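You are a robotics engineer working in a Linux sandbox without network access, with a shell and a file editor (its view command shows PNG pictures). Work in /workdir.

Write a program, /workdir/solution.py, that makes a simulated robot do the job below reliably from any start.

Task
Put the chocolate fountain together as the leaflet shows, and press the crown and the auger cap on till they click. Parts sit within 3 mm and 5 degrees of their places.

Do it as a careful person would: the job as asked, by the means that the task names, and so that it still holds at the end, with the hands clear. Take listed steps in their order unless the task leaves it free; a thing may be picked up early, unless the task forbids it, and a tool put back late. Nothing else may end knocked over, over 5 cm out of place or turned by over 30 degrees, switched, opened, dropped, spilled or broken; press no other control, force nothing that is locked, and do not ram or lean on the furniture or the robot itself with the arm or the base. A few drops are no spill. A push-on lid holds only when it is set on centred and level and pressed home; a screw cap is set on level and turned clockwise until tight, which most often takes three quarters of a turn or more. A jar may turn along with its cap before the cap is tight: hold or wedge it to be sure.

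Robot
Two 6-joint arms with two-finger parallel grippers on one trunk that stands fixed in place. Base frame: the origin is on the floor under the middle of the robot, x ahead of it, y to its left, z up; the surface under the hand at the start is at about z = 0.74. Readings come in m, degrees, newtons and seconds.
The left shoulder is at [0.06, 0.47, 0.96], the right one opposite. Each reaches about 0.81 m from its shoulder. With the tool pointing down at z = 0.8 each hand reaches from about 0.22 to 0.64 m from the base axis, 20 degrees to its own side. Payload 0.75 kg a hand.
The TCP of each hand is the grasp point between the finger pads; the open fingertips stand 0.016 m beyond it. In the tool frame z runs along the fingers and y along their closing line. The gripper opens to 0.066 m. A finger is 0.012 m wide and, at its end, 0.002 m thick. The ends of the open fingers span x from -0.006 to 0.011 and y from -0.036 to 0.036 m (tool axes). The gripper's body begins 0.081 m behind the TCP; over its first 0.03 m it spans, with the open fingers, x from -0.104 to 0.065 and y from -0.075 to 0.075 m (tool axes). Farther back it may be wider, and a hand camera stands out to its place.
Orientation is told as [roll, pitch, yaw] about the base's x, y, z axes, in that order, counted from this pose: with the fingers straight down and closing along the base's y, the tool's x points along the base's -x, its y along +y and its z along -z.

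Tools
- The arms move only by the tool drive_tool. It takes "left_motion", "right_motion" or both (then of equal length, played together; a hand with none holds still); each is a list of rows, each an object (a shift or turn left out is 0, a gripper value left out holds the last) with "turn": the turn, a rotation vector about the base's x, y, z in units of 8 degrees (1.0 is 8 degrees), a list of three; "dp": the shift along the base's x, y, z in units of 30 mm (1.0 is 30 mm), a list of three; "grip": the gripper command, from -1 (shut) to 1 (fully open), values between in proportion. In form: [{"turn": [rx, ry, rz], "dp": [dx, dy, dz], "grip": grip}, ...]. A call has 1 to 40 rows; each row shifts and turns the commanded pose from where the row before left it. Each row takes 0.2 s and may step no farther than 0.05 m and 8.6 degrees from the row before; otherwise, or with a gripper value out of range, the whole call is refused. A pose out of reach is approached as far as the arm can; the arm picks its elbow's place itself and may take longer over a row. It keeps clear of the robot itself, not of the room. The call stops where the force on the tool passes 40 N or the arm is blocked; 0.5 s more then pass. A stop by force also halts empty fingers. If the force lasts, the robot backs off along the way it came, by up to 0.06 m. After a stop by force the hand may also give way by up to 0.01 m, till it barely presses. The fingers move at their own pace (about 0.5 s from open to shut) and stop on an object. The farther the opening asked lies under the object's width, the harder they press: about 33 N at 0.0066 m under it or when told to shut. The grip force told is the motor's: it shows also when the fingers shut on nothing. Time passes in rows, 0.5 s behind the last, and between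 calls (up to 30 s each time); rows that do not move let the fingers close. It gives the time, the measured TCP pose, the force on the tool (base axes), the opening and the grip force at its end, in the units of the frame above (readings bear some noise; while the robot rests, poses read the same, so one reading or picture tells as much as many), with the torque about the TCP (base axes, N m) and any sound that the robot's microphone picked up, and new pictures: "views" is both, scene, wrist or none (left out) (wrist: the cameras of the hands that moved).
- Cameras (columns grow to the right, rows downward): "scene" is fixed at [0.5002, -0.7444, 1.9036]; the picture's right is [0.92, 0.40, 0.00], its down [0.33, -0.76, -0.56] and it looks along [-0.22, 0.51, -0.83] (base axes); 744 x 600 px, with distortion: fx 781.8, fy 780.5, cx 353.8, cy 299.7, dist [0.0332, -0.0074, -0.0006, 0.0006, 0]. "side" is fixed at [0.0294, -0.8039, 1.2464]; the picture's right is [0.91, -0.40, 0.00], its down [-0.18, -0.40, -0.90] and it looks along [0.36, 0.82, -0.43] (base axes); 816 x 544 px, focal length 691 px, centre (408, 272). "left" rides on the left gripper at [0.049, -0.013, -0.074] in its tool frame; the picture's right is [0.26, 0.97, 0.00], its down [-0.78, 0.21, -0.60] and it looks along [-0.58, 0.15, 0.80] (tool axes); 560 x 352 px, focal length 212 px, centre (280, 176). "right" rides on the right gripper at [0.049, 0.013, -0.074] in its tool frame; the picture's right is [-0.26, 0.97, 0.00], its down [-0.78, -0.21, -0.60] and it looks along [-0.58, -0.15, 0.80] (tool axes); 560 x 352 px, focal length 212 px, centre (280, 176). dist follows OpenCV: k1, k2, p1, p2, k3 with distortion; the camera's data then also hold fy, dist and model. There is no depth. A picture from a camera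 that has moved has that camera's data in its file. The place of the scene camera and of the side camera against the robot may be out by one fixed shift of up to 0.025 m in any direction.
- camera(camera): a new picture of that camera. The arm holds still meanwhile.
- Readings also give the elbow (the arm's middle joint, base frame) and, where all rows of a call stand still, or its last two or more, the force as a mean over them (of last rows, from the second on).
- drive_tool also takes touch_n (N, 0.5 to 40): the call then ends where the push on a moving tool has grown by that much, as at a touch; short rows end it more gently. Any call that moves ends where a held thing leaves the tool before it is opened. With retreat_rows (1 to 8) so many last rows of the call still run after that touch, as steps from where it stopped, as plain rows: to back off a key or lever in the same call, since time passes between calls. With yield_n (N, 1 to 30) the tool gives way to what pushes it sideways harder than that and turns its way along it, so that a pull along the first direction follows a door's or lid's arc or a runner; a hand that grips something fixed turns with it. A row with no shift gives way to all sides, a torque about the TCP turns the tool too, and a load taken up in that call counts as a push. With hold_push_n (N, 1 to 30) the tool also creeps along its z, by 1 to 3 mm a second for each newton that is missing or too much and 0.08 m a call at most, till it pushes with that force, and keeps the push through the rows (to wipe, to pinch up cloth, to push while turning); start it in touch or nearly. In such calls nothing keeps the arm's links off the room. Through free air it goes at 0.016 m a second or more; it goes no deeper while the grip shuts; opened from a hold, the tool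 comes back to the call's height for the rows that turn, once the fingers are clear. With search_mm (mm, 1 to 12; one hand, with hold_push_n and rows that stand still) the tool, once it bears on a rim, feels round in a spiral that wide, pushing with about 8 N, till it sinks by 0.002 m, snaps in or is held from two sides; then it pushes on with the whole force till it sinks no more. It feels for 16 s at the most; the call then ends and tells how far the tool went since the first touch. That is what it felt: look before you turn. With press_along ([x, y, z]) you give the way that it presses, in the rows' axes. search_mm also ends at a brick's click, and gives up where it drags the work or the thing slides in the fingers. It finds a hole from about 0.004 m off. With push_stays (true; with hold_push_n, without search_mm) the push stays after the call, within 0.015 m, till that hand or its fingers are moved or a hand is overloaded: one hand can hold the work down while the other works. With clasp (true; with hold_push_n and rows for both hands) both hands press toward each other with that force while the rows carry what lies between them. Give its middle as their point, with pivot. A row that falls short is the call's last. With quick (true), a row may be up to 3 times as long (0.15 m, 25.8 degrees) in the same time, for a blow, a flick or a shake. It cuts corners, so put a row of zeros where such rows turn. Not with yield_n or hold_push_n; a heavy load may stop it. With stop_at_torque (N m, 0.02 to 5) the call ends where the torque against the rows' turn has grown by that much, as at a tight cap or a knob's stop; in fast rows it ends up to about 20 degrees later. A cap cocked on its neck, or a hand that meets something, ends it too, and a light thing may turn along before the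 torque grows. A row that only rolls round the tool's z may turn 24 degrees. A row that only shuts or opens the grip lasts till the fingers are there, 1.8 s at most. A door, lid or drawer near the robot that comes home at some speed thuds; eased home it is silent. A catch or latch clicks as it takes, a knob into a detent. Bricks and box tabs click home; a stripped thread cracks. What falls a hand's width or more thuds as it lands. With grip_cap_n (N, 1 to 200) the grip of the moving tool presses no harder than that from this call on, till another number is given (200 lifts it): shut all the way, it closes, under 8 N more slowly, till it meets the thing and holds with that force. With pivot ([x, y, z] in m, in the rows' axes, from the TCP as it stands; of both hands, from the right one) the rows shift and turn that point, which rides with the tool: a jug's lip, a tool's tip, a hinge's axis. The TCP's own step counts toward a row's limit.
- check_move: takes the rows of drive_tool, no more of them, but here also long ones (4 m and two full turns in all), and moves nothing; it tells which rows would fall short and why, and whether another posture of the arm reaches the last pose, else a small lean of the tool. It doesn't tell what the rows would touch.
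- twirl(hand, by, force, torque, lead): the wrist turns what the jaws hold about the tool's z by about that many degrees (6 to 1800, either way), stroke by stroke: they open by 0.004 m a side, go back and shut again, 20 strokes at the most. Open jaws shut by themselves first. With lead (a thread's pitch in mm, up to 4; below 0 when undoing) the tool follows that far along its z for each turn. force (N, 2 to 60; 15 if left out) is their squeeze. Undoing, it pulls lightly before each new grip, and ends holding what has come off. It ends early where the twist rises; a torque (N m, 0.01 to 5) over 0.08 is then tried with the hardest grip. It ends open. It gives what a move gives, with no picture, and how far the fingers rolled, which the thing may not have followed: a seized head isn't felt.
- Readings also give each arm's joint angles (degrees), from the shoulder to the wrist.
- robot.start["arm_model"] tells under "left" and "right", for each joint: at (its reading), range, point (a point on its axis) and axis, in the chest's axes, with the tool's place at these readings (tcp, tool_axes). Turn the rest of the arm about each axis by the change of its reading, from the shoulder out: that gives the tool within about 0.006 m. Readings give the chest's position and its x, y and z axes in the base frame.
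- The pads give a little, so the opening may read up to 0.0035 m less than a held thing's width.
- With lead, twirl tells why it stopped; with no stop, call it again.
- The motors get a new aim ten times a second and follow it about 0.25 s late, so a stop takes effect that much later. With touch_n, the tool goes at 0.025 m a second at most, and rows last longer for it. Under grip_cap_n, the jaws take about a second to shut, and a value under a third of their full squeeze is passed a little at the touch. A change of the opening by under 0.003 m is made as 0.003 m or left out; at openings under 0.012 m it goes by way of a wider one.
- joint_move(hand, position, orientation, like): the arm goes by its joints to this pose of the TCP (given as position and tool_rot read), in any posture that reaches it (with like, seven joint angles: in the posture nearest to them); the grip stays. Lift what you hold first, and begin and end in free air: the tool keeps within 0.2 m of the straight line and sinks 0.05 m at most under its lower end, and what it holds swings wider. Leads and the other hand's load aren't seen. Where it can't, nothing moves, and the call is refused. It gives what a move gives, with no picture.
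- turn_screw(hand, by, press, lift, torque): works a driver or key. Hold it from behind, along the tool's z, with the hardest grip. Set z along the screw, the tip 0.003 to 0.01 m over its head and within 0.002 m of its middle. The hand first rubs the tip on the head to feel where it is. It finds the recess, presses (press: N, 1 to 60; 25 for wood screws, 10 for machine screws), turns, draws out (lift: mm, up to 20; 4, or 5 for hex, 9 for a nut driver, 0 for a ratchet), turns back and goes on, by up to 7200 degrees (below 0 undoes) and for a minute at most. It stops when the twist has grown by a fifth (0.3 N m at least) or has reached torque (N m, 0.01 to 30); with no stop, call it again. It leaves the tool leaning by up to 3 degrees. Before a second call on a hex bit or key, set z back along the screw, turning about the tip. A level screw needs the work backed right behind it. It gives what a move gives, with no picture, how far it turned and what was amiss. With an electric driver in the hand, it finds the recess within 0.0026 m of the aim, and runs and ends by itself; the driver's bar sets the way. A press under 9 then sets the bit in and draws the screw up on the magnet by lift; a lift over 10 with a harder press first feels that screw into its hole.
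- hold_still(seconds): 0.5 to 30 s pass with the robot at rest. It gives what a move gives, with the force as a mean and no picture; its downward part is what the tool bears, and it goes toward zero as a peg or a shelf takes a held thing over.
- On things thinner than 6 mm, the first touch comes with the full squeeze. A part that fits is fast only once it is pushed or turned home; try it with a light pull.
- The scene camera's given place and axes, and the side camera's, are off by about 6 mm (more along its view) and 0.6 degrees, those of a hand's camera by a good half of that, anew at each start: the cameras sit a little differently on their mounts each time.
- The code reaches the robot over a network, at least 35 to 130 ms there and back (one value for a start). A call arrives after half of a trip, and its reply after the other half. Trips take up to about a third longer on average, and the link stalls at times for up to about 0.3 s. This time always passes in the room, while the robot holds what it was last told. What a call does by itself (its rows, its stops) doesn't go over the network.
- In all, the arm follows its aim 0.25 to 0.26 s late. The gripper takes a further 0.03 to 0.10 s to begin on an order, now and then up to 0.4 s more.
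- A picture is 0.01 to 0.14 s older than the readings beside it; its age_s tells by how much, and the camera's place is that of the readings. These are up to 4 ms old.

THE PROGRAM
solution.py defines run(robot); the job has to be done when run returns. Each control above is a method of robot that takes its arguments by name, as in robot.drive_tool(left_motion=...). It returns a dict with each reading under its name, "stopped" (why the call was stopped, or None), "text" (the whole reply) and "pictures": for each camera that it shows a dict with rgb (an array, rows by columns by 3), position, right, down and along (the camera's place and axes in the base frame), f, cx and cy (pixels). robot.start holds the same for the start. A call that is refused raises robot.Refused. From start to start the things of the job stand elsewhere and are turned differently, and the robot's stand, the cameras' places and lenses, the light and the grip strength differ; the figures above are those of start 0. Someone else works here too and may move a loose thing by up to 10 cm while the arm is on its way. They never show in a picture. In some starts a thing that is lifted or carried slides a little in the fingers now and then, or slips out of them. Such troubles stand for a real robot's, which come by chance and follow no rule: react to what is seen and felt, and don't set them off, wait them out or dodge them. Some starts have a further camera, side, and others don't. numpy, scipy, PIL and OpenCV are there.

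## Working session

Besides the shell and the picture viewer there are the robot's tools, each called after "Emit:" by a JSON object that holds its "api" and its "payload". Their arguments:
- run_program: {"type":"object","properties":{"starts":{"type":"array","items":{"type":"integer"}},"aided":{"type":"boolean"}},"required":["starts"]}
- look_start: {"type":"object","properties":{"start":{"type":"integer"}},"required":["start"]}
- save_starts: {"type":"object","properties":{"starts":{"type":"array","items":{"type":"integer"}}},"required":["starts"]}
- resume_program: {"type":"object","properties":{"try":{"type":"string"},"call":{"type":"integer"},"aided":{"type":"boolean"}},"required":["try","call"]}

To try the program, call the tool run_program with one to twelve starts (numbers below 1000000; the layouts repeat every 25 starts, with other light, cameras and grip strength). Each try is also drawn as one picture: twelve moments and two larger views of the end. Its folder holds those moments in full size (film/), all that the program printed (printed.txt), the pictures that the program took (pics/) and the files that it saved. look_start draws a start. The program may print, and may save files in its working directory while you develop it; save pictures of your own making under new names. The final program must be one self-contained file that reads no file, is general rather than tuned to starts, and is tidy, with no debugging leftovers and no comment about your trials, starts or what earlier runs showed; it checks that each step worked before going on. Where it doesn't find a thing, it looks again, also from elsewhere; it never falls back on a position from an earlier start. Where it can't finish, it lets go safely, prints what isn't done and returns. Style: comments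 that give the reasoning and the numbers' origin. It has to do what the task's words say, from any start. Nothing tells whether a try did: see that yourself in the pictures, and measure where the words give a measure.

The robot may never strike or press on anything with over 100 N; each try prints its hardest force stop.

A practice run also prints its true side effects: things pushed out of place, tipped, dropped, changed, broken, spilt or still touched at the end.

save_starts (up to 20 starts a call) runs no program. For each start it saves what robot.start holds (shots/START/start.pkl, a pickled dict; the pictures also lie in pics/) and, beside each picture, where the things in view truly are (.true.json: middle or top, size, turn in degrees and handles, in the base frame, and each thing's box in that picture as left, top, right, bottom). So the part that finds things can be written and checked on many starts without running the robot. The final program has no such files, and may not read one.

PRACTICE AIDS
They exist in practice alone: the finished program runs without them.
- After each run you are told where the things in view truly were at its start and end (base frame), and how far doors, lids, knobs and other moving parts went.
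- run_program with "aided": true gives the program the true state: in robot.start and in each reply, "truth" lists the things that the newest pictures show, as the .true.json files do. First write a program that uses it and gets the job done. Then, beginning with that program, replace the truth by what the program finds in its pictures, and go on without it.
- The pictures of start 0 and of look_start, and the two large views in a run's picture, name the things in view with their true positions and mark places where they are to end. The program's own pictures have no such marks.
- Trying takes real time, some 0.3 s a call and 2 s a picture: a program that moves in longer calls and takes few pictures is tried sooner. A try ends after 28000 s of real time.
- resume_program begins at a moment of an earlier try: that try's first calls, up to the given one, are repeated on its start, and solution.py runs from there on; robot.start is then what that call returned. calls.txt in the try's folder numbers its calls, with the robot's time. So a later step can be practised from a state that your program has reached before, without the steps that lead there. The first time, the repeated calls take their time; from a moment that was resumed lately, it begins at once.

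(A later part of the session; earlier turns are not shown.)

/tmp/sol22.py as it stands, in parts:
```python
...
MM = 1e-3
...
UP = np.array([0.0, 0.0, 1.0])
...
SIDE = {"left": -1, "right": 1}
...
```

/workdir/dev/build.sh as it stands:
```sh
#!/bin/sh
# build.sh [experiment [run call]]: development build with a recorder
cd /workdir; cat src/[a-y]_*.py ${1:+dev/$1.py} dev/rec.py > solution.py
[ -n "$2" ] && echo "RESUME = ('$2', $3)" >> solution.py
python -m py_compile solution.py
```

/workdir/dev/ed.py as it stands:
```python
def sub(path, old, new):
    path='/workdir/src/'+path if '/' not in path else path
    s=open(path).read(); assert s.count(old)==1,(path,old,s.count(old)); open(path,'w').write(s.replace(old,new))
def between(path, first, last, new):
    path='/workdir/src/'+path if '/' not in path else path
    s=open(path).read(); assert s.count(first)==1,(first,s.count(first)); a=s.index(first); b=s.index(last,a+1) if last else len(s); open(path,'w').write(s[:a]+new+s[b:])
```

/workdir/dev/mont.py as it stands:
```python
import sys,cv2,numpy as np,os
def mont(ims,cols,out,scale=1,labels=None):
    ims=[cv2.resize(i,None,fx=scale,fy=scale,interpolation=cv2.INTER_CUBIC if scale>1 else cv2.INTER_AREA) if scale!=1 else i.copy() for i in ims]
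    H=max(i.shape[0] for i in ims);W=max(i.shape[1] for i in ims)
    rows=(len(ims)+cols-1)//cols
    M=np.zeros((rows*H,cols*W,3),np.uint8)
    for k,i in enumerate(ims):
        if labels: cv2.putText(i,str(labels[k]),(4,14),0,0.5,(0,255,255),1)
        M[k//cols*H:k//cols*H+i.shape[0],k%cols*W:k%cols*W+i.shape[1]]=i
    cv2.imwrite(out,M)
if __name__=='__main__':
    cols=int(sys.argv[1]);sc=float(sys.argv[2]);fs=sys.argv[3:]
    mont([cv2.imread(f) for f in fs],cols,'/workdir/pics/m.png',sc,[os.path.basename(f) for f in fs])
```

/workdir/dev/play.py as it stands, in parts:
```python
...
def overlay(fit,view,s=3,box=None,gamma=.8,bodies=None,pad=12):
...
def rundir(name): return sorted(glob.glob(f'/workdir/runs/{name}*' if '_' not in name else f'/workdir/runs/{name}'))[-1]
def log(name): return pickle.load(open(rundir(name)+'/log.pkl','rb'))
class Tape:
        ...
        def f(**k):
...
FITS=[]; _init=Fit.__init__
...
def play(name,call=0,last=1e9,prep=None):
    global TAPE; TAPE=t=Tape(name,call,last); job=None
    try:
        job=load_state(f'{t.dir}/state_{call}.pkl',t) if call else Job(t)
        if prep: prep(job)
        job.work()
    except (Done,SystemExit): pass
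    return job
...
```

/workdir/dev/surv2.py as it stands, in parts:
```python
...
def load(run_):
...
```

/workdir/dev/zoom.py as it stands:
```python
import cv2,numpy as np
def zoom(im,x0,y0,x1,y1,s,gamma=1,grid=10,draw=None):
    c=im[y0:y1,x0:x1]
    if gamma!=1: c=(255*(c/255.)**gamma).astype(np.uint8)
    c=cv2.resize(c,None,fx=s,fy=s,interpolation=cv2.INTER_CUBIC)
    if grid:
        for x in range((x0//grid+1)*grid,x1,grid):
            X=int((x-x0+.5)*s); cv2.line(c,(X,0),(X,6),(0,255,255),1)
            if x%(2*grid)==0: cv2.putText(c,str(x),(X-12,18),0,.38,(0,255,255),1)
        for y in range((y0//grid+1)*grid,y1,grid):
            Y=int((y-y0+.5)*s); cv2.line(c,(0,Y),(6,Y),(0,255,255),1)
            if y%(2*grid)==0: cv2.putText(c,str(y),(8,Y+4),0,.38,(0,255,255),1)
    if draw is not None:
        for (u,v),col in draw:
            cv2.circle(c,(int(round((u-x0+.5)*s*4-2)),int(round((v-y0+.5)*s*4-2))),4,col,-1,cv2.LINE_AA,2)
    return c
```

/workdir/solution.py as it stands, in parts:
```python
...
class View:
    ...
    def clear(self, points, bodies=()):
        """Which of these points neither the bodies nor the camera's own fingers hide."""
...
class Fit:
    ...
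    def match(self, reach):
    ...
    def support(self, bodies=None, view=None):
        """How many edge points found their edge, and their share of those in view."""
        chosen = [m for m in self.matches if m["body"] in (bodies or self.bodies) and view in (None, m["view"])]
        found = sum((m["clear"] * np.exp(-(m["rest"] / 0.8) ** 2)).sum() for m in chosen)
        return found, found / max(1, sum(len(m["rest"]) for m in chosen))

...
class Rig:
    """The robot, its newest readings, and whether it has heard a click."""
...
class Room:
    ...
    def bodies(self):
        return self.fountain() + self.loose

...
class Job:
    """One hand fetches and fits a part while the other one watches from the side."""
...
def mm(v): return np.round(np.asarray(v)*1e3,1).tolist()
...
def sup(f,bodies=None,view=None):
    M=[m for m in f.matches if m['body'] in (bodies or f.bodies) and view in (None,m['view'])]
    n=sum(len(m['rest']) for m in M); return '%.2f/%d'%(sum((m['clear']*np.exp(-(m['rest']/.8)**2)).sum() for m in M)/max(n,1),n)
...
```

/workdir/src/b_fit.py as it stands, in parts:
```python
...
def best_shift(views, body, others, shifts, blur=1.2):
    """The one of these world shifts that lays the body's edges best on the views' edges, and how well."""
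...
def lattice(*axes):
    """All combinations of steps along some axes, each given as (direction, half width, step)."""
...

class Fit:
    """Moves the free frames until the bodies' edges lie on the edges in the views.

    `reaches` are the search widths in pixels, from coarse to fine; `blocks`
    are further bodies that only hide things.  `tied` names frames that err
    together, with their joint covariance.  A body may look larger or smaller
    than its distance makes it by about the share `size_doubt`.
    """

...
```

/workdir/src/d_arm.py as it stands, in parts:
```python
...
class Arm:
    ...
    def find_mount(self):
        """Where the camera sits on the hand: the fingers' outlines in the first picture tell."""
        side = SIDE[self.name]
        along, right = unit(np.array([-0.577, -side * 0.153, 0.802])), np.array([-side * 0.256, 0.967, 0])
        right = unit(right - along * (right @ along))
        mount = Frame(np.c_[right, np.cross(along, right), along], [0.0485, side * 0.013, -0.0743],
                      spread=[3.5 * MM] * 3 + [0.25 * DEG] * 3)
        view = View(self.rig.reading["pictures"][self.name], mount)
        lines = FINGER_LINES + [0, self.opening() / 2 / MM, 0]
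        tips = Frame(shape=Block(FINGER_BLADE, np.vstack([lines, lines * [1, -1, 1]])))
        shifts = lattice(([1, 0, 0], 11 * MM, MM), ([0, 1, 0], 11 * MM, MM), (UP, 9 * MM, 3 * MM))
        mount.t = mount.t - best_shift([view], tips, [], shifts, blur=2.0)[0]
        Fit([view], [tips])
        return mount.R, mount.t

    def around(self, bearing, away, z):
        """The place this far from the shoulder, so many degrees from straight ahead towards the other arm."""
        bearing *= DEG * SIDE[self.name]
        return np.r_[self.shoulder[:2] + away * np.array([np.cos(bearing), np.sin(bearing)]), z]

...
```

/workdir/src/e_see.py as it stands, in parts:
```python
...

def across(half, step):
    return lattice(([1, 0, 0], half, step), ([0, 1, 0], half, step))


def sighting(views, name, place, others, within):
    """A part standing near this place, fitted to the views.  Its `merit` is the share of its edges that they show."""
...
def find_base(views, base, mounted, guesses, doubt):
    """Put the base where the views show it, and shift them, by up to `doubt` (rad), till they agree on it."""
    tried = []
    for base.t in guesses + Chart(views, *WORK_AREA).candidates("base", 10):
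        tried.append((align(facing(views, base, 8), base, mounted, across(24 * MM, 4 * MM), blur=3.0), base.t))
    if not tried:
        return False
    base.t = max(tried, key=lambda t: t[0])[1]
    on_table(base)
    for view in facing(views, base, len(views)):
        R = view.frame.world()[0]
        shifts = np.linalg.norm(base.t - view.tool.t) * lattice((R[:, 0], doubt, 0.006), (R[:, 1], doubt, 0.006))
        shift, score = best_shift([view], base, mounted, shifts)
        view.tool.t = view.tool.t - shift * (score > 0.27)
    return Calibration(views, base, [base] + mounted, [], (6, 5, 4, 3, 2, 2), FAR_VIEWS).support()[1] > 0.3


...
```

View /workdir/pics/m.png

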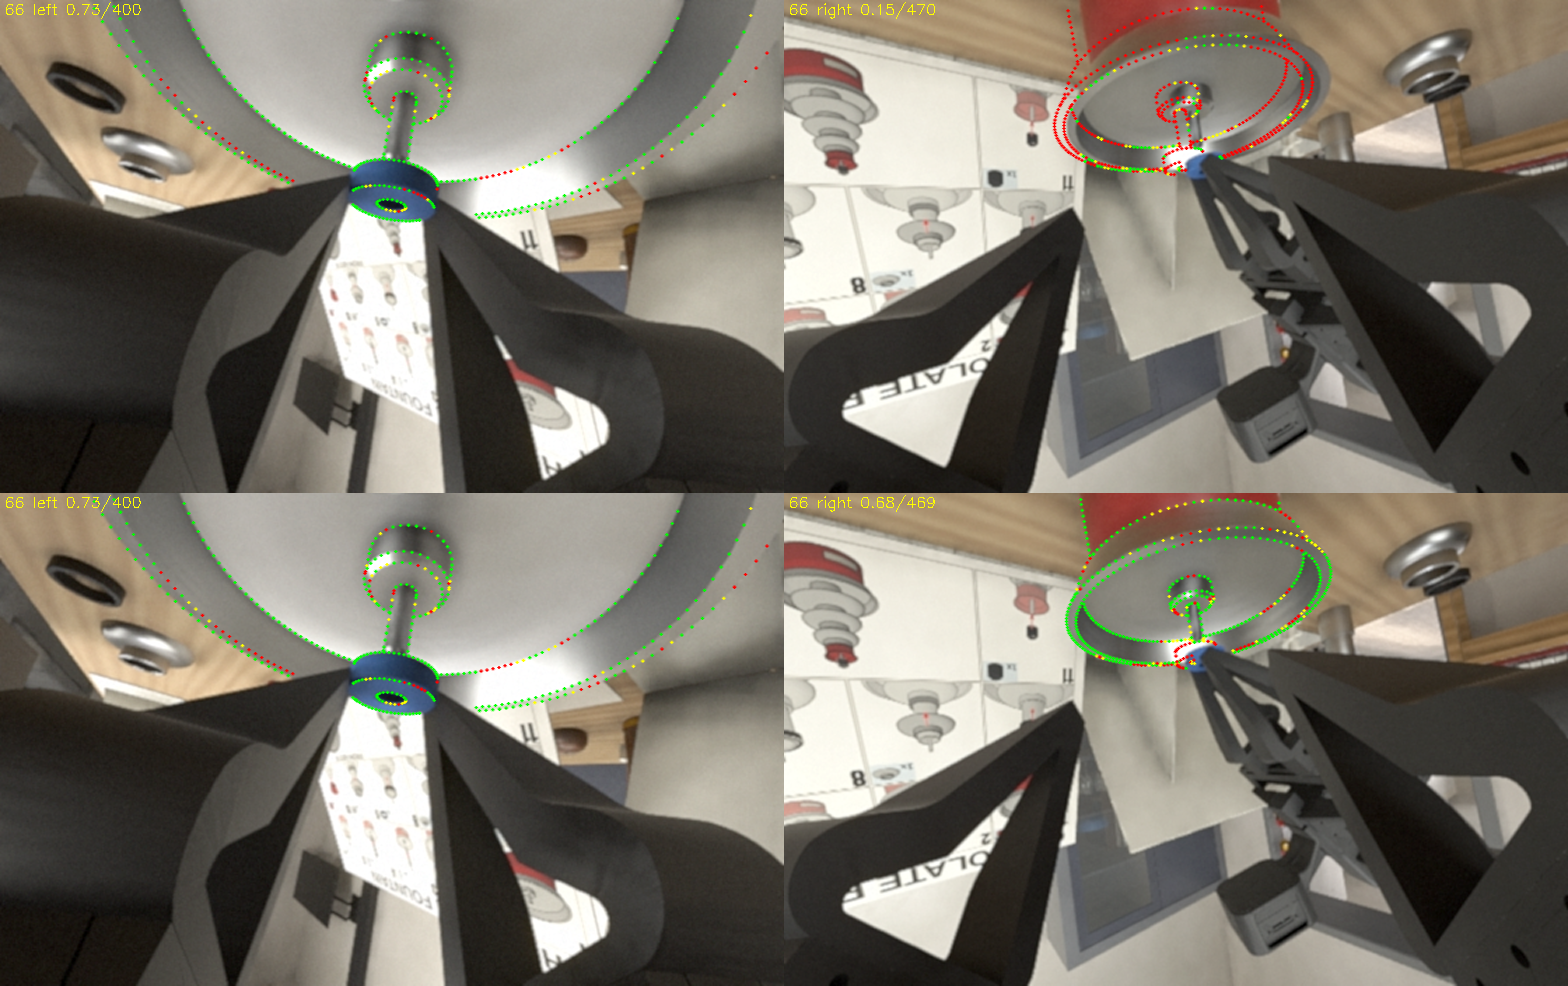

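```bash
cd /workdir; grep -m4 "  see\|locate" runs/026_start30/notes.txt | cut -c1-300; for r in 024_start5 025_start5 027_start55; do grep -m3 "  see\|locate" runs/$r/notes.txt | sed 's/\[(.*)\]//' | cut -c1-300; done; grep -h -m1 "locate" runs/02[4-8]*/notes.txt | sed 's/\[(.*)\]//' | sort | awk '{print $5,$7,$8,$9, $11,$12,$13,$14,$15,$16,$17,$18,$19,$20,$21,$22}' | head -20
```

```text
  locate True 14 views 0.65/7604 base [370.9, -144.2, 740.6] [('med', 0.7), ('lar', 0.7), ('bea', 0.68), ('cap', 0.67), ('sma', 0.66), ('spa', 0.65), ('cro', 0.64), ('spa', 0.56), ('tow', 0.55), ('aug', 0.55)] offsets [[-0.5, 0.2, -0.2, 0.8, 1.5, 0.8], [-0.2, -0.1, -0.1, 0.6, 2.6, -3.3]]
  see  [2.2, -0.1, 109.2] [-0.7, -0.4] true [0.0, 3.0, 111.0] tilt 1 0.79/94 0.24/34 | fountain 0.72/313 0.17/448 inn [1.0, 0.6, 0.0] [3.1, -3.2, -0.7]
  see  [1.2, 2.1, 108.5] [0.3, 0.1] true [0.0, 4.0, 109.0] tilt 0 0.79/98 0.36/32 | fountain 0.71/311 0.65/455 inn [-0.1, -0.1, 1.1] [-1.5, 1.2, 0.3]
  see  [-0.3, 0.4, 77.6] [-0.7, 0.5] true [0.0, 1.0, 78.0] tilt 0 0.64/75 0.69/49 | fountain 0.67/351 0.71/438 inn [-0.2, 0.2, -0.2] [-0.2, 0.2, -0.1]
  locate True 14 views 0.69/7609 base [370.1, -144.0, 740.5]  offsets [[-0.5, 0.0, -0.1, 0.5, 1.7, 0.7], [-0.2, -0.2, 0.1, 0.8, 2.5, -3.7]]
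  see  [-0.8, -0.8, 107.0] [-0.5, 0.8] true [-3.0, 3.0, 110.0] tilt 1 0.73/86 0.31/33 | fountain 0.68/296 0.17/449 inn [1.4, 1.1, -2.1] [2.4, -2.3, -0.3]
  see  [0.2, 0.9, 107.9] [-0.3, 0.2] true [-2.0, 4.0, 110.0] tilt 0 0.77/89 0.12/31 | fountain 0.67/298 0.79/459 inn [-0.1, -0.1, 0.7] [-1.3, 0.8, -0.2]
  locate True 14 views 0.71/7588 base [371.3, -144.9, 740.5]  offsets [[-0.5, 0.2, -0.1, 0.7, 1.5, 1.0], [-0.4, -0.1, 0.1, 0.8, 2.5, -3.7]]
  see  [1.1, -2.3, 108.9] [-0.6, 0.1] true [-2.0, 2.0, 112.0] tilt 1 0.74/87 0.19/35 | fountain 0.72/310 0.20/449 inn [1.2, 0.7, -0.7] [2.4, -1.8, -0.2]
  see  [0.2, 1.5, 108.2] [-0.1, -0.1] true [-2.0, 5.0, 110.0] tilt 1 0.64/91 0.23/32 | fountain 0.73/307 0.75/459 inn [-0.2, -0.1, 0.8] [-1.3, 1.4, 0.2]
  locate True 14 views 0.73/7623 base [371.3, -145.2, 740.6]  offsets [[-0.5, 0.2, -0.1, 0.9, 1.4, 1.0], [-0.4, -0.2, -0.1, 0.8, 2.8, -3.5]]
  see  [-0.8, -1.6, 114.1] [0.1, -0.5] true [-1.0, -1.0, 114.0] tilt 0 0.74/103 0.70/31 | fountain 0.82/303 0.78/455 inn [1.0, 0.6, 0.8] [6.5, -5.9, -0.5]
  see  [2.0, 1.6, 109.9] [-0.4, 0.2] true [2.0, 2.0, 109.0] tilt 1 0.77/104 0.67/29 | fountain 0.83/295 0.77/455 inn [0.7, 0.4, 0.2] [-4.8, 5.3, 0.3]
0.18/272 [0.0, 0.0, 740.0] offsets [[0.0, 0.0, 0.0, 0.0, 0.0, 0.0], [0.0, 0.0, 0.0, 0.0, 0.0,
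0.61/7872 [457.0, -65.6, 739.8] [[-1.7, -0.3, 0.1, 2.4, -1.8, -0.5], [0.3, 0.0, -0.3, -2.5, 2.4, -4.1]]
0.64/7614 [371.1, -144.3, 740.6] [[-0.5, 0.3, -0.2, 0.7, 1.5, 0.7], [-0.2, -0.1, -0.1, 0.6, 2.6, -3.5]]
0.65/7604 [370.9, -144.2, 740.6] [[-0.5, 0.2, -0.2, 0.8, 1.5, 0.8], [-0.2, -0.1, -0.1, 0.6, 2.6, -3.3]]
0.66/7641 [386.7, -0.5, 740.4] [[0.3, -0.1, -0.0, -0.7, -0.4, -0.5], [-0.1, -0.2, -0.1, -0.0, 0.0, 1.4]]
0.67/8573 [522.7, 21.1, 740.2] [[-0.8, -0.4, 0.1, 1.1, -1.8, -2.0], [-0.5, -0.0, -0.1, 0.2, -0.3, -3.0]]
0.67/8584 [522.3, 21.5, 740.2] [[-0.8, -0.5, 0.2, 1.0, -1.9, -2.0], [-0.5, 0.0, -0.2, 0.2, -0.2, -2.9]]
0.68/8673 [447.4, 41.5, 739.9] [[-1.2, -0.0, -0.1, 1.6, -2.2, -1.5], [-0.9, 0.2, -0.4, 0.9, 1.6, 1.6]]
0.69/7609 [370.1, -144.0, 740.5] [[-0.5, 0.0, -0.1, 0.5, 1.7, 0.7], [-0.2, -0.2, 0.1, 0.8, 2.5, -3.7]]
0.69/7640 [360.6, 9.6, 740.3] [[0.8, -0.4, 0.2, -1.7, 0.7, 1.3], [-0.2, -0.2, 0.3, 0.9, -0.8, 2.3]]
0.69/8177 [414.2, 27.1, 740.1] [[-1.9, 0.0, 0.0, 3.1, -1.8, -0.4], [-2.4, -0.6, -0.2, 4.2, 3.5, -0.3]]
0.69/8233 [493.4, 48.5, 740.1] [[-0.1, 0.2, -0.7, 0.1, -1.8, -0.4], [1.1, 0.1, -0.4, -3.7, -1.3, 1.0]]
0.69/8242 [492.6, 48.0, 739.9] [[-0.2, 0.2, -0.7, 0.1, -1.7, -0.5], [1.2, 0.1, -0.3, -3.7, -1.3, 1.0]]
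0.69/8416 [425.1, -9.4, 740.0] [[0.4, -0.2, -0.1, -1.4, -1.3, -2.4], [0.5, -0.2, 0.0, -2.0, -1.1, 1.7]]
0.71/7588 [371.3, -144.9, 740.5] [[-0.5, 0.2, -0.1, 0.7, 1.5, 1.0], [-0.4, -0.1, 0.1, 0.8, 2.5, -3.7]]
0.71/8776 [486.7, 45.3, 740.1] [[-0.5, -0.1, -0.1, -0.5, -1.7, -6.2], [-1.7, -0.3, 0.0, 2.3, 1.7, -1.9]]
0.71/8803 [448.3, 40.9, 740.0] [[-1.1, 0.0, -0.1, 1.5, -2.4, -1.3], [-1.0, 0.5, -0.5, 0.9, 1.5, 1.6]]
0.73/7623 [371.3, -145.2, 740.6] [[-0.5, 0.2, -0.1, 0.9, 1.4, 1.0], [-0.4, -0.2, -0.1, 0.8, 2.8, -3.5]]
0.73/7715 [384.7, -0.3, 740.1] [[0.6, 0.2, -0.2, -1.1, 0.7, 0.3], [0.3, 0.2, -0.3, -0.8, 0.4, -1.6]]
0.73/7723 [384.4, -0.4, 740.1] [[0.6, 0.2, -0.2, -1.1, 0.7, 0.3], [0.4, 0.1, -0.3, -0.8, 0.4, -1.5]]
```

```bash
cd /workdir; cat > /tmp/a.py <<'E'
import os; os.environ['SOL']='/workdir/runs/028_start49/solution.py'
exec(open('/workdir/dev/play.py').read())
L=log('028_start49')
for i in range(640,648): print(i,L[i][0],L[i][2]['right_grip_width'] if 'right_grip_width' in L[i][2] else '',L[i][2].get('right_force'))
j=play('028_start49',634,647)
F=[f for f in FITS if len(f.views)==1]
print([(f.call,sup(f)) for f in F])
best=max(F,key=lambda f:f.support()[1])
G=[f for f in FITS if isinstance(f,Calibration)][-1]
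mont([overlay(best,best.views[0],700,pad=40),overlay(G,G.views[0],700,bodies=G.bodies[-1:],pad=20),overlay(G,G.views[1],700,bodies=G.bodies[-1:],pad=20)],3,'/workdir/pics/m.png',1)
E
python /tmp/a.py
```

```text
640 camera  None
641 drive_tool 0.0661 [0.0, -1.4, 0.8]
642 drive_tool 0.0661 [-5.2, -5.1, -2.9]
643 camera  None
644 drive_tool 0.0661 [-5.1, -4.7, 0.0]
645 drive_tool 0.0661 [-3.9, -6.3, -0.7]
646 drive_tool 0.0023 [-4.0, -4.8, -0.6]
647 drive_tool 0.0023 [-3.3, -5.4, -0.6]
Step 7: the fingers didn't close well on the spacer.
[(643, '0.68/189'), (643, '0.67/189'), (643, '0.60/149'), (643, '0.60/149'), (643, '0.38/205'), (643, '0.38/207')]
```

View /workdir/pics/m.png

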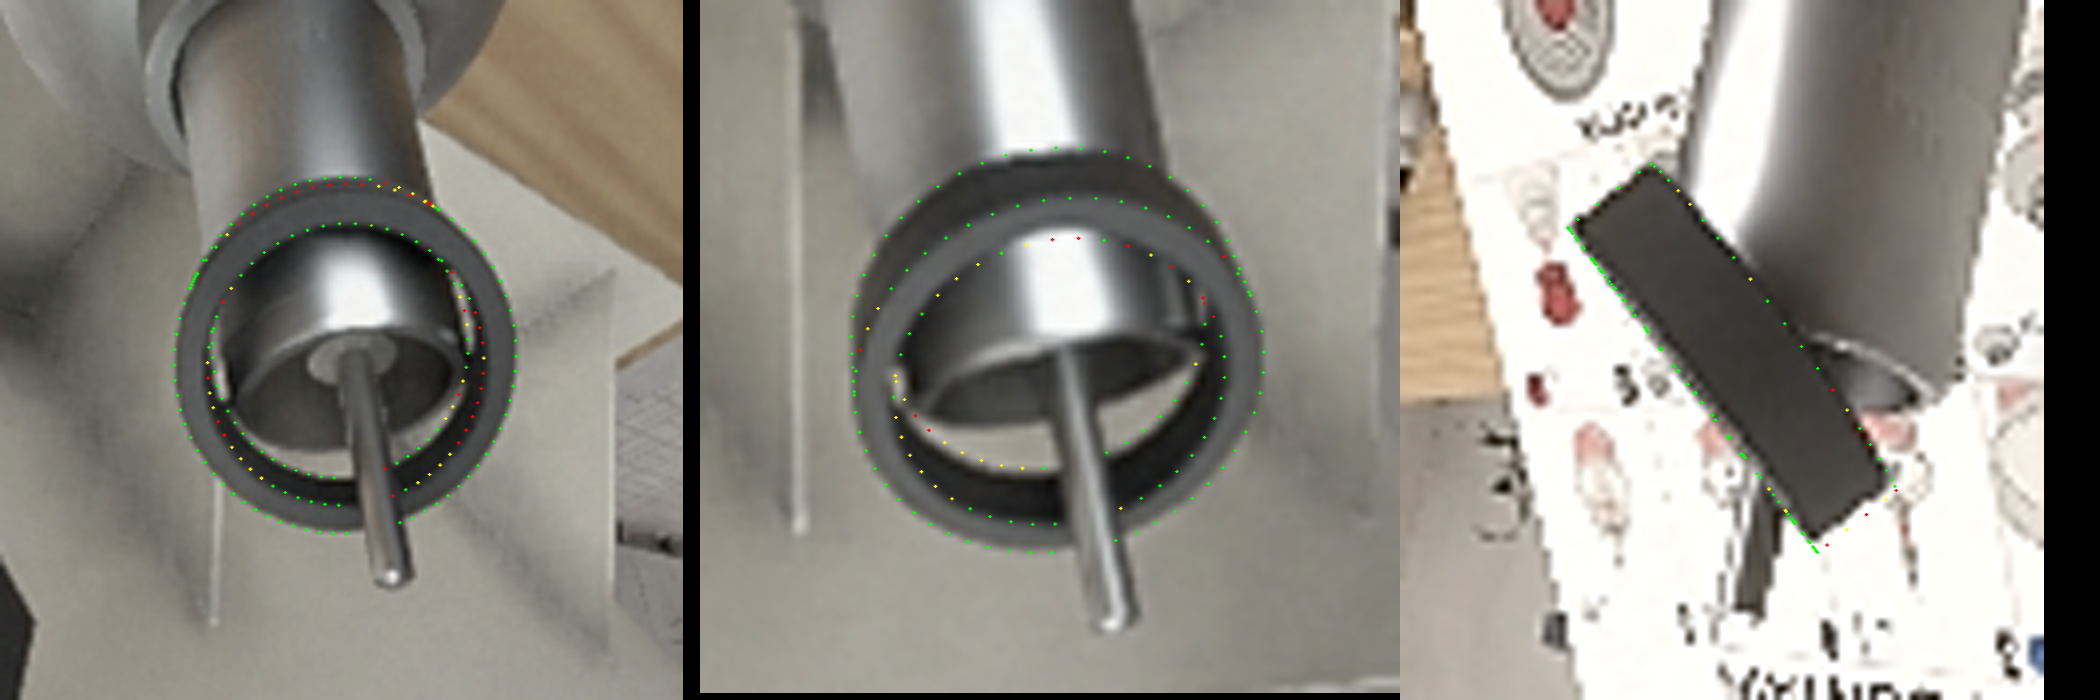

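```bash
cd /workdir; cat > /tmp/a.py <<'E'
exec(open('/workdir/dev/play.py').read())
ims=[];lab=[]
for r in sorted(glob.glob('/workdir/runs/02[4-8]_*')):
    r=r.split('/')[-1]
    if 'RESUME = (' in open(f'/workdir/runs/{r}/solution.py').read() or not os.path.exists(f'/workdir/runs/{r}/log.pkl'): continue
    FITS.clear(); t=Tape(r); rig=Rig(t); n=int(r.split('start')[1])
    print(r,n%25,*[(mm(a.mount[1]),sup(f)) for a,f in zip(rig.arms,FITS)])
    if r in('028_start49','028_start27'):
        ims+=[overlay(f,f.views[0],1.6,box=(0,50,560,352),gamma=.5) for f in FITS]
    del t
mont(ims,2,'/workdir/pics/m.png',1)
E
python /tmp/a.py | sort -k2,2n; grep "in hand\|pick " runs/028_start49/notes.txt | cut -c1-100 | head -40
```

```text
025_start25 0 ([48.3, -14.0, -69.0], '0.97/136') ([45.7, 15.1, -68.0], '0.95/136')
026_start50 0 ([48.6, -10.5, -76.4], '0.90/136') ([46.8, 14.7, -71.3], '0.92/136')
024_start1 1 ([52.6, -14.7, -77.4], '0.90/136') ([48.7, 13.9, -79.6], '0.96/136')
027_start27 2 ([43.9, -11.5, -74.2], '0.96/136') ([50.9, 17.3, -76.1], '0.90/136')
028_start27 2 ([43.9, -11.5, -74.2], '0.96/136') ([50.9, 17.3, -76.1], '0.90/136')
024_start4 4 ([49.2, -12.3, -75.4], '0.91/136') ([47.2, 13.2, -76.9], '0.94/136')
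026_start29 4 ([49.2, -13.7, -73.8], '0.95/136') ([46.6, 13.1, -70.5], '0.96/136')
024_start5 5 ([47.0, -11.1, -73.6], '0.93/136') ([48.5, 13.5, -74.0], '0.94/136')
025_start5 5 ([47.0, -11.1, -73.6], '0.93/136') ([48.5, 13.5, -74.0], '0.94/136')
026_start30 5 ([47.0, -11.4, -69.3], '0.86/136') ([47.6, 14.1, -73.9], '0.86/136')
027_start55 5 ([45.3, -9.5, -71.5], '0.96/136') ([48.2, 12.9, -73.6], '0.94/136')
028_start30 5 ([47.0, -11.4, -69.3], '0.86/136') ([47.6, 14.1, -73.9], '0.86/136')
024_start6 6 ([49.1, -13.7, -75.6], '0.95/136') ([50.4, 12.7, -77.2], '0.97/136')
028_start56 6 ([47.7, -12.7, -74.7], '0.96/136') ([46.2, 13.7, -73.6], '0.95/136')
024_start7 7 ([43.2, -14.8, -68.1], '0.91/136') ([49.5, 9.8, -74.3], '0.97/136')
028_start57 7 ([47.4, -15.6, -69.1], '0.96/136') ([48.1, 14.4, -77.5], '0.97/136')
028_start58 8 ([47.9, -11.3, -74.5], '0.96/136') ([48.8, 11.4, -75.4], '0.98/136')
024_start9 9 ([50.7, -11.0, -75.0], '0.98/136') ([48.2, 11.6, -76.4], '0.95/136')
025_start9 9 ([50.7, -11.0, -75.0], '0.98/136') ([48.2, 11.6, -76.4], '0.95/136')
026_start34 9 ([45.1, -15.2, -75.2], '0.95/136') ([49.3, 9.8, -72.6], '0.96/136')
024_start10 10 ([50.8, -13.0, -75.6], '0.93/136') ([48.5, 15.7, -77.5], '0.94/136')
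024_start11 11 ([49.0, -14.1, -73.5], '0.95/136') ([50.6, 11.4, -77.2], '0.98/136')
024_start12 12 ([47.6, -16.0, -71.7], '0.95/136') ([50.6, 11.6, -75.0], '0.89/136')
024_start13 13 ([50.3, -18.0, -76.5], '0.96/136') ([47.7, 12.5, -78.5], '0.89/136')
024_start14 14 ([48.7, -13.7, -70.3], '0.94/136') ([50.2, 13.2, -75.4], '0.93/136')
024_start15 15 ([48.4, -10.9, -77.2], '0.96/136') ([49.6, 15.0, -70.7], '0.93/136')
025_start16 16 ([45.4, -10.6, -71.2], '0.93/136') ([52.1, 16.2, -78.2], '0.92/136')
026_start16 16 ([45.4, -10.6, -71.2], '0.93/136') ([52.1, 16.2, -78.2], '0.92/136')
025_start17 17 ([48.0, -13.1, -76.7], '0.98/136') ([50.8, 12.7, -78.3], '0.94/136')
026_start17 17 ([48.0, -13.1, -76.7], '0.98/136') ([50.8, 12.7, -78.3], '0.94/136')
025_start18 18 ([51.7, -16.0, -72.0], '0.93/136') ([48.1, 12.7, -75.1], '0.95/136')
025_start19 19 ([49.7, -10.9, -76.9], '0.95/136') ([46.2, 14.4, -69.7], '0.95/136')
026_start19 19 ([49.7, -10.9, -76.9], '0.95/136') ([46.2, 14.4, -69.7], '0.95/136')
028_start44 19 ([48.2, -14.4, -73.0], '0.95/136') ([47.6, 12.2, -72.5], '0.91/136')
025_start20 20 ([49.1, -11.7, -72.5], '0.94/136') ([47.6, 14.6, -74.4], '0.96/136')
026_start45 20 ([50.8, -12.1, -73.4], '0.93/136') ([49.4, 14.8, -75.5], '0.91/136')
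025_start21 21 ([53.5, -10.7, -78.0], '0.93/136') ([45.9, 12.5, -71.5], '0.95/136')
026_start21 21 ([53.5, -10.7, -78.0], '0.93/136') ([45.9, 12.5, -71.5], '0.95/136')
027_start46 21 ([49.2, -14.7, -73.0], '0.96/136') ([50.2, 12.7, -79.8], '0.97/136')
025_start22 22 ([43.9, -11.7, -67.7], '0.89/136') ([47.9, 10.5, -74.1], '0.97/136')
026_start22 22 ([43.9, -11.7, -67.7], '0.89/136') ([47.9, 10.5, -74.1], '0.97/136')
025_start23 23 ([47.3, -13.6, -73.5], '0.92/136') ([48.4, 11.4, -75.9], '0.95/136')
026_start23 23 ([47.3, -13.6, -73.5], '0.92/136') ([48.4, 11.4, -75.9], '0.95/136')
028_start48 23 ([44.6, -13.1, -75.2], '0.97/136') ([48.2, 15.5, -80.3], '0.88/136')
025_start24 24 ([49.1, -12.6, -78.1], '0.97/136') ([48.8, 11.8, -69.3], '0.90/136')
026_start24 24 ([49.1, -12.6, -78.1], '0.97/136') ([48.8, 11.8, -69.3], '0.90/136')
027_start49 24 ([49.9, -15.2, -74.7], '0.91/136') ([45.3, 8.1, -69.8], '0.65/136')
028_start49 24 ([49.9, -15.2, -74.7], '0.91/136') ([45.3, 8.1, -69.8], '0.65/136')
  pick bearing left 8.0 [30.0, 0.0, 30.0] room 20.8 at [317.7, 91.5, 740.0]
  in hand [-0.2, 0.4, -0.1] turn [-0.2, 0.9, 0.3] 0.74 w 25.1
  in hand [-0.4, 0.2, 0.1] turn [0.8, -3.8, -0.4] 0.52 w 25.1
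  in hand [0.4, -0.0, 0.3] turn [0.1, 0.1, -0.1] 0.67 w 25.1
  pick auger left 100.0 [40.0, 0.0, 30.0] room 16.0 at [444.4, 97.3, 740.0]
  in hand [0.2, -0.8, 0.3] turn [5.3, -0.1, 5.4] 0.80 w 25.5
  in hand [0.0, 0.2, 0.0] turn [-0.8, 0.1, -0.8] 0.78 w 25.5
  in hand [0.3, -0.0, -0.3] turn [0.0, 0.2, -0.0] 0.76 w 25.5
  pick tower right 110.0 [60.0, 0.0, 0.0] room 19.7 at [245.9, 248.6, 740.0]
  in hand [-1.5, -1.2, 0.0] turn [-0.3, -0.5, 0.0] 0.90 w 35.0
  in hand [0.1, -0.2, 0.3] turn [0.1, -0.2, -0.1] 0.84 w 35.0
  in hand [0.0, -0.0, -0.1] turn [0.0, 0.0, -0.0] 0.84 w 35.0
  pick large tier right 26.0 [48.0, 0.0, 0.0] room 35.4 at [418.4, -241.4, 740.0]
  in hand [-4.8, -2.6, 9.7] turn [3.9, 0.4, 3.5] 0.63 w 42.9
  in hand [0.5, 0.2, -1.4] turn [-0.1, -0.0, 0.1] 0.70 w 42.9
  in hand [0.1, 0.0, -0.1] turn [-0.0, 0.2, -0.0] 0.68 w 42.9
  pick spacer right 8.5 [35.0, 0.0, 0.0] room 17.2 at [311.1, -231.6, 740.0]
  in hand [-1.4, -1.8, 0.2] turn [0.1, -0.7, -0.8] 0.71 w 42.6
  in hand [-0.5, -0.2, 1.0] turn [-0.2, -0.1, 0.1] 0.70 w 42.6
  pick spacer left 8.5 [40.0, 0.0, 0.0] room 16.9 at [386.4, -46.5, 970.5]
  in hand [-1.5, 0.2, -0.8] turn [0.3, 0.4, 0.1] 0.69 w 42.9
  in hand [0.0, 0.0, 0.1] turn [-0.0, 0.3, -0.0] 0.74 w 42.9
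  pick spacer left 8.5 [40.0, 0.0, -45.0] room 16.6 at [250.7, 141.5, 740.2]
  in hand [-0.1, 0.6, -0.3] turn [0.4, -0.5, -0.1] 0.79 w 42.9
  in hand [-0.1, 0.0, 0.2] turn [-0.3, -0.2, 0.2] 0.83 w 42.9
  in hand [0.0, 0.0, 0.0] turn [0.0, 0.0, -0.0] 0.83 w 42.9
  pick medium tier right 26.0 [25.0, 0.0, -60.0] room 16.0 at [282.8, -393.4, 740.0]
  pick medium tier right 26.0 [25.0, 0.0, 0.0] room 24.2 at [303.5, -400.8, 740.0]
  in hand [0.5, -2.0, -0.0] turn [0.4, -0.3, -0.7] 0.62 w 42.9
  in hand [0.0, 0.1, 0.2] turn [-0.2, 0.2, 0.1] 0.69 w 42.9
  in hand [-0.0, -0.0, 0.0] turn [-0.0, -0.0, -0.0] 0.74 w 42.9
  pick spacer left 8.5 [40.0, 0.0, 45.0] room 15.2 at [364.6, 243.0, 740.0]
  in hand [0.0, 0.4, 0.1] turn [0.0, -0.5, 0.1] 0.81 w 44.5
  in hand [-0.0, 0.0, 0.1] turn [-0.0, 0.1, 0.0] 0.80 w 44.5
  pick spacer right 8.5 [50.0, 0.0, 0.0] room 13.0 at [386.4, -45.6, 965.9]
  pick spacer right 8.5 [40.0, 0.0, 0.0] room 16.6 at [386.2, -50.6, 969.9]
  pick spacer right 8.5 [50.0, 0.0, 0.0] room 16.0 at [384.3, -50.7, 970.1]
```

View /workdir/pics/m.png

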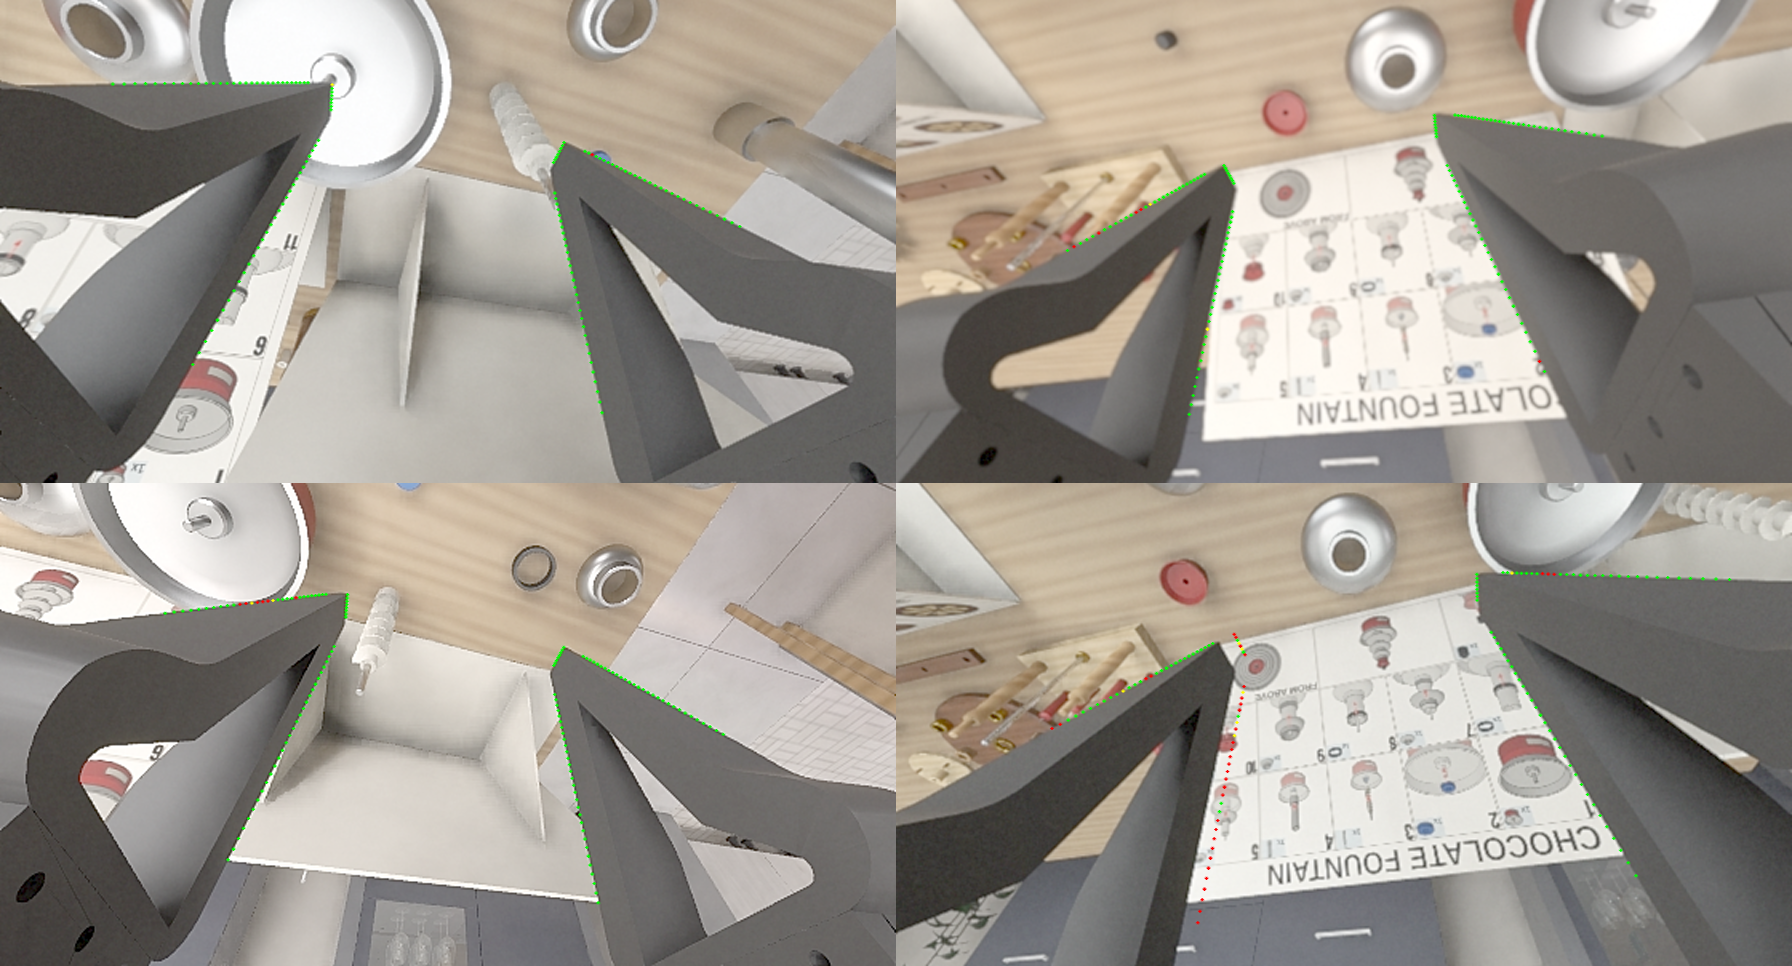

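```bash
cd /workdir; cat > /tmp/e.py <<'E'
from ed import *
between('src/d_arm.py','''        shifts = lattice(([1, 0, 0], 11 * MM, MM)''','''    def around(''','''        tried = []
        for back in np.arange(-15, 16, 3) * MM:   # the mount is off by about 3.5 mm each way, at times by far more
            mount.R, mount.t = mount.R0, mount.t0 + back * UP
            mount.t = mount.t - best_shift([view], tips, [], across(15 * MM, MM), blur=2.0)[0]
            tried.append((Fit([view], [tips]).support()[0], mount.R, mount.t))
        return max(tried, key=lambda t: t[0])[1:]

''')
sub('src/e_see.py','''def across(half, step):
    return lattice(([1, 0, 0], half, step), ([0, 1, 0], half, step))


''','')
sub('src/b_fit.py','''class Fit:''','''def across(half, step):
    return lattice(([1, 0, 0], half, step), ([0, 1, 0], half, step))


class Fit:''')
E
PYTHONPATH=dev python /tmp/e.py; sh dev/build.sh; cat > dev/mounts.py <<'E'
exec(open('/workdir/dev/play.py').read())
import time
class R_: pass
T=[]
for f in sorted(glob.glob('/workdir/shots/*/start.pkl'),key=lambda f:int(f.split('/')[-2]))+['028_start49','028_start48','028_start57']:
    r=R_(); r.start=pickle.load(open(f,'rb')) if '/' in f else Tape(f).start; FITS.clear(); t0=time.time(); rig=Rig(r); n=len(FITS)//2
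    o=[]
    for a,F in zip(rig.arms,(FITS[:n],FITS[n:])):
        b=max(F,key=lambda f:f.support()[0]); o.append((mm(a.mount[1]),sup(b),sum(f.support()[0]>b.support()[0]-3 for f in F))); T.append((*(a.mount[1]*[1,SIDE[a.name],1]/MM),b.support()[1]))
    if min(t[3] for t in T[-2:])<.88 or '/' not in f: print(f,*o,'%.1fs'%(time.time()-t0))
T=np.array(T); print(len(T),T.mean(0).round(2),T.std(0).round(2),T.min(0).round(2),T.max(0).round(2))
E
python dev/mounts.py; ls shots | wc -l
```

```text
/workdir/shots/30/start.pkl ([47.0, -11.4, -69.3], '0.86/136', np.int64(3)) ([47.6, 14.1, -73.9], '0.86/136', np.int64(4)) 0.4s
/workdir/shots/31/start.pkl ([48.4, -13.1, -73.6], '0.93/136', np.int64(6)) ([51.4, 11.6, -71.9], '0.88/136', np.int64(3)) 0.4s
028_start49 ([49.9, -15.2, -74.7], '0.91/136', np.int64(4)) ([44.0, 9.8, -64.4], '0.90/136', np.int64(3)) 0.4s
028_start48 ([44.6, -13.1, -75.2], '0.97/136', np.int64(7)) ([48.2, 15.5, -80.3], '0.88/136', np.int64(5)) 0.4s
028_start57 ([47.4, -15.6, -69.1], '0.96/136', np.int64(4)) ([48.1, 14.4, -77.5], '0.97/136', np.int64(4)) 0.4s
86 [ 48.36  13.07 -74.19   0.94] [2.18 1.97 3.2  0.03] [ 42.24   7.99 -80.35   0.86] [ 53.5   17.98 -64.37   0.98]
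40
```

```bash
cd /workdir; cat > dev/sz.py <<'E'
import sys,os,re
run_,var=sys.argv[1:3]; os.environ['SOL']=f'/workdir/runs/{run_}/solution.py'; os.environ['NOTES']=f'/tmp/sz/{run_}_{var}.txt'
os.makedirs('/tmp/sz',exist_ok=True)
exec(open('/workdir/dev/play.py').read())
k=float(var)
def dd(s):
    if k==0 or len(s.views)!=2 or not isinstance(s,Calibration): return .03
    return np.array([np.hypot(.001,k*MM/m['body'].shape.radius) for m in s.matches])
Fit.DEPTH_DOUBT=property(dd)
Fit.__init__=_init
def stop(s): raise Done
Job.recover=stop
global_grasp=grasp_for
c=min(int(f.split('_')[-1][:-4]) for f in glob.glob(rundir(run_)+'/state_*.pkl'))
play(run_,c)
E
cat > dev/sz2.py <<'E'
import glob,re,sys,numpy as np,collections
np.set_printoptions(suppress=True,linewidth=200)
for var in sys.argv[1:]:
    E=collections.defaultdict(list); worst=[]
    for f in sorted(glob.glob(f'/tmp/sz/*_{var}.txt')):
        rel=False
        for l in open(f):
            if l.startswith('== '): nm=re.sub(r'.*t=\d+ ','',l.strip()); rel=False; n=0
            if 'released' in l: rel=True
            m=re.match(r'  see  (\[.*?\]) \[.*?\] true (\[.*?\])',l)
            if m and not rel:
                e=np.subtract(eval(m.group(1)),eval(m.group(2))); n+=1
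                if abs(e).max()<20: E[nm].append(e); E['all'].append(e)
                if n>1 and np.hypot(*e[:2])>2.2: worst.append((f[8:-4],nm,e.round(1).tolist()))
    print('==',var)
    for k,e in E.items(): e=np.array(e); print('  %-12s'%k,len(e),'mean',e.mean(0).round(2),'sd',e.std(0).round(2),'xy rms %.2f'%np.sqrt((e[:,:2]**2).sum(1).mean()),'max %.1f'%np.hypot(*e[:,:2].T).max())
    print(worst)
E
time (for v in 0 0.15 0.4; do for r in 16 17 22 29 30 34 45 50 19 23; do echo 026_start$r $v; done; done | xargs -P 2 -n 2 python dev/sz.py > /dev/null); python dev/sz2.py 0 0.15 0.4
```

```text
== 0
  bearing      20 mean [ 0.12 -0.3   0.51] sd [0.65 0.82 0.91] xy rms 1.09 max 3.8
  all          169 mean [-0.33  0.21  0.53] sd [0.97 1.07 0.76] xy rms 1.49 max 6.8
  auger        17 mean [ 0.09 -0.    0.13] sd [1.39 1.89 0.51] xy rms 2.35 max 6.8
  tower        19 mean [-0.45  0.39  1.08] sd [1.38 0.96 0.58] xy rms 1.78 max 4.5
  large tier   16 mean [-0.2   1.01  0.22] sd [1.16 1.24 0.38] xy rms 1.99 max 5.7
  spacer       28 mean [-0.26  0.34  0.1 ] sd [0.57 0.56 0.42] xy rms 0.91 max 1.7
  medium tier  14 mean [-0.6   0.76  0.13] sd [0.77 0.96 0.56] xy rms 1.57 max 3.8
  small tier   14 mean [-0.04  0.21  0.37] sd [0.53 0.48 0.4 ] xy rms 0.74 max 1.2
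  crown        25 mean [-0.92 -0.18  0.48] sd [0.71 0.9  0.46] xy rms 1.48 max 2.5
  cap          16 mean [-0.51 -0.06  1.97] sd [0.67 0.53 0.3 ] xy rms 0.99 max 1.9
[('026_start17_0', 'auger', [0.3, 2.3, -0.3]), ('026_start23_0', 'large tier', [-2.4, 2.7, 0.6]), ('026_start23_0', 'medium tier', [-2.2, 1.6, 1.5]), ('026_start23_0', 'crown', [-1.6, -1.8, 0.8]), ('026_start29_0', 'crown', [-1.4, -2.1, -0.4]), ('026_start30_0', 'bearing', [1.2, -1.9, -0.5])]
== 0.15
  bearing      20 mean [ 0.94 -0.9  -0.76] sd [0.66 1.01 0.88] xy rms 1.77 max 3.7
  all          54 mean [ 0.11 -0.29 -0.42] sd [1.31 1.38 2.51] xy rms 1.93 max 6.8
  auger        13 mean [ 0.03  0.18 -1.58] sd [1.46 2.09 4.61] xy rms 2.56 max 6.8
  tower        13 mean [-1.04 -0.04  0.88] sd [1.38 0.96 0.38] xy rms 1.98 max 4.6
  large tier   4 mean [0.38 0.02 0.47] sd [0.25 0.29 0.19] xy rms 0.53 max 0.8
  spacer       2 mean [-0.1 -0.1 -0.2] sd [0.1 0.3 0.3] xy rms 0.35 max 0.4
  medium tier  2 mean [-0.55  0.3   0.05] sd [0.15 0.3  0.15] xy rms 0.71 max 0.9
[('026_start17_0.15', 'auger', [0.3, 2.3, -0.6]), ('026_start23_0.15', 'bearing', [-9.8, 14.6, 27.9]), ('026_start29_0.15', 'bearing', [1.4, -2.2, 0.4]), ('026_start30_0.15', 'bearing', [1.8, -2.9, -1.1]), ('026_start45_0.15', 'bearing', [1.4, -1.8, -2.6])]
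== 0.4
  bearing      20 mean [ 0.17 -0.33  0.18] sd [0.63 0.83 0.65] xy rms 1.10 max 3.6
  all          74 mean [-0.34  0.09  0.12] sd [1.21 1.31 2.2 ] xy rms 1.82 max 6.8
  auger        15 mean [ 0.1  -0.01 -1.41] sd [1.43 2.01 4.39] xy rms 2.47 max 6.8
  tower        16 mean [-0.57  0.25  0.9 ] sd [1.5  0.97 0.49] xy rms 1.89 max 4.6
  large tier   4 mean [-1.3   1.42  0.48] sd [1.62 1.82 0.24] xy rms 3.11 max 5.4
  spacer       6 mean [-0.4   0.35  0.22] sd [0.21 0.22 0.36] xy rms 0.61 max 0.9
  medium tier  4 mean [-1.32  0.9   0.4 ] sd [0.76 0.89 0.72] xy rms 1.98 max 3.3
  small tier   2 mean [-0.1  0.5  0.5] sd [0.4 0.  0.4] xy rms 0.65 max 0.7
  crown        6 mean [-1.18 -0.6   0.78] sd [0.25 0.79 0.33] xy rms 1.56 max 2.6
  cap          1 mean [-0.7  0.6  1.8] sd [0. 0. 0.] xy rms 0.92 max 0.9
[('026_start17_0.4', 'auger', [0.3, 2.3, -0.6]), ('026_start23_0.4', 'large tier', [-2.2, 2.1, 0.8]), ('026_start23_0.4', 'crown', [-1.7, -2.0, 0.9]), ('026_start30_0.4', 'bearing', [1.4, -2.3, -0.7])]
real	2m43.661s
user	5m21.547s
sys	0m3.284s
```

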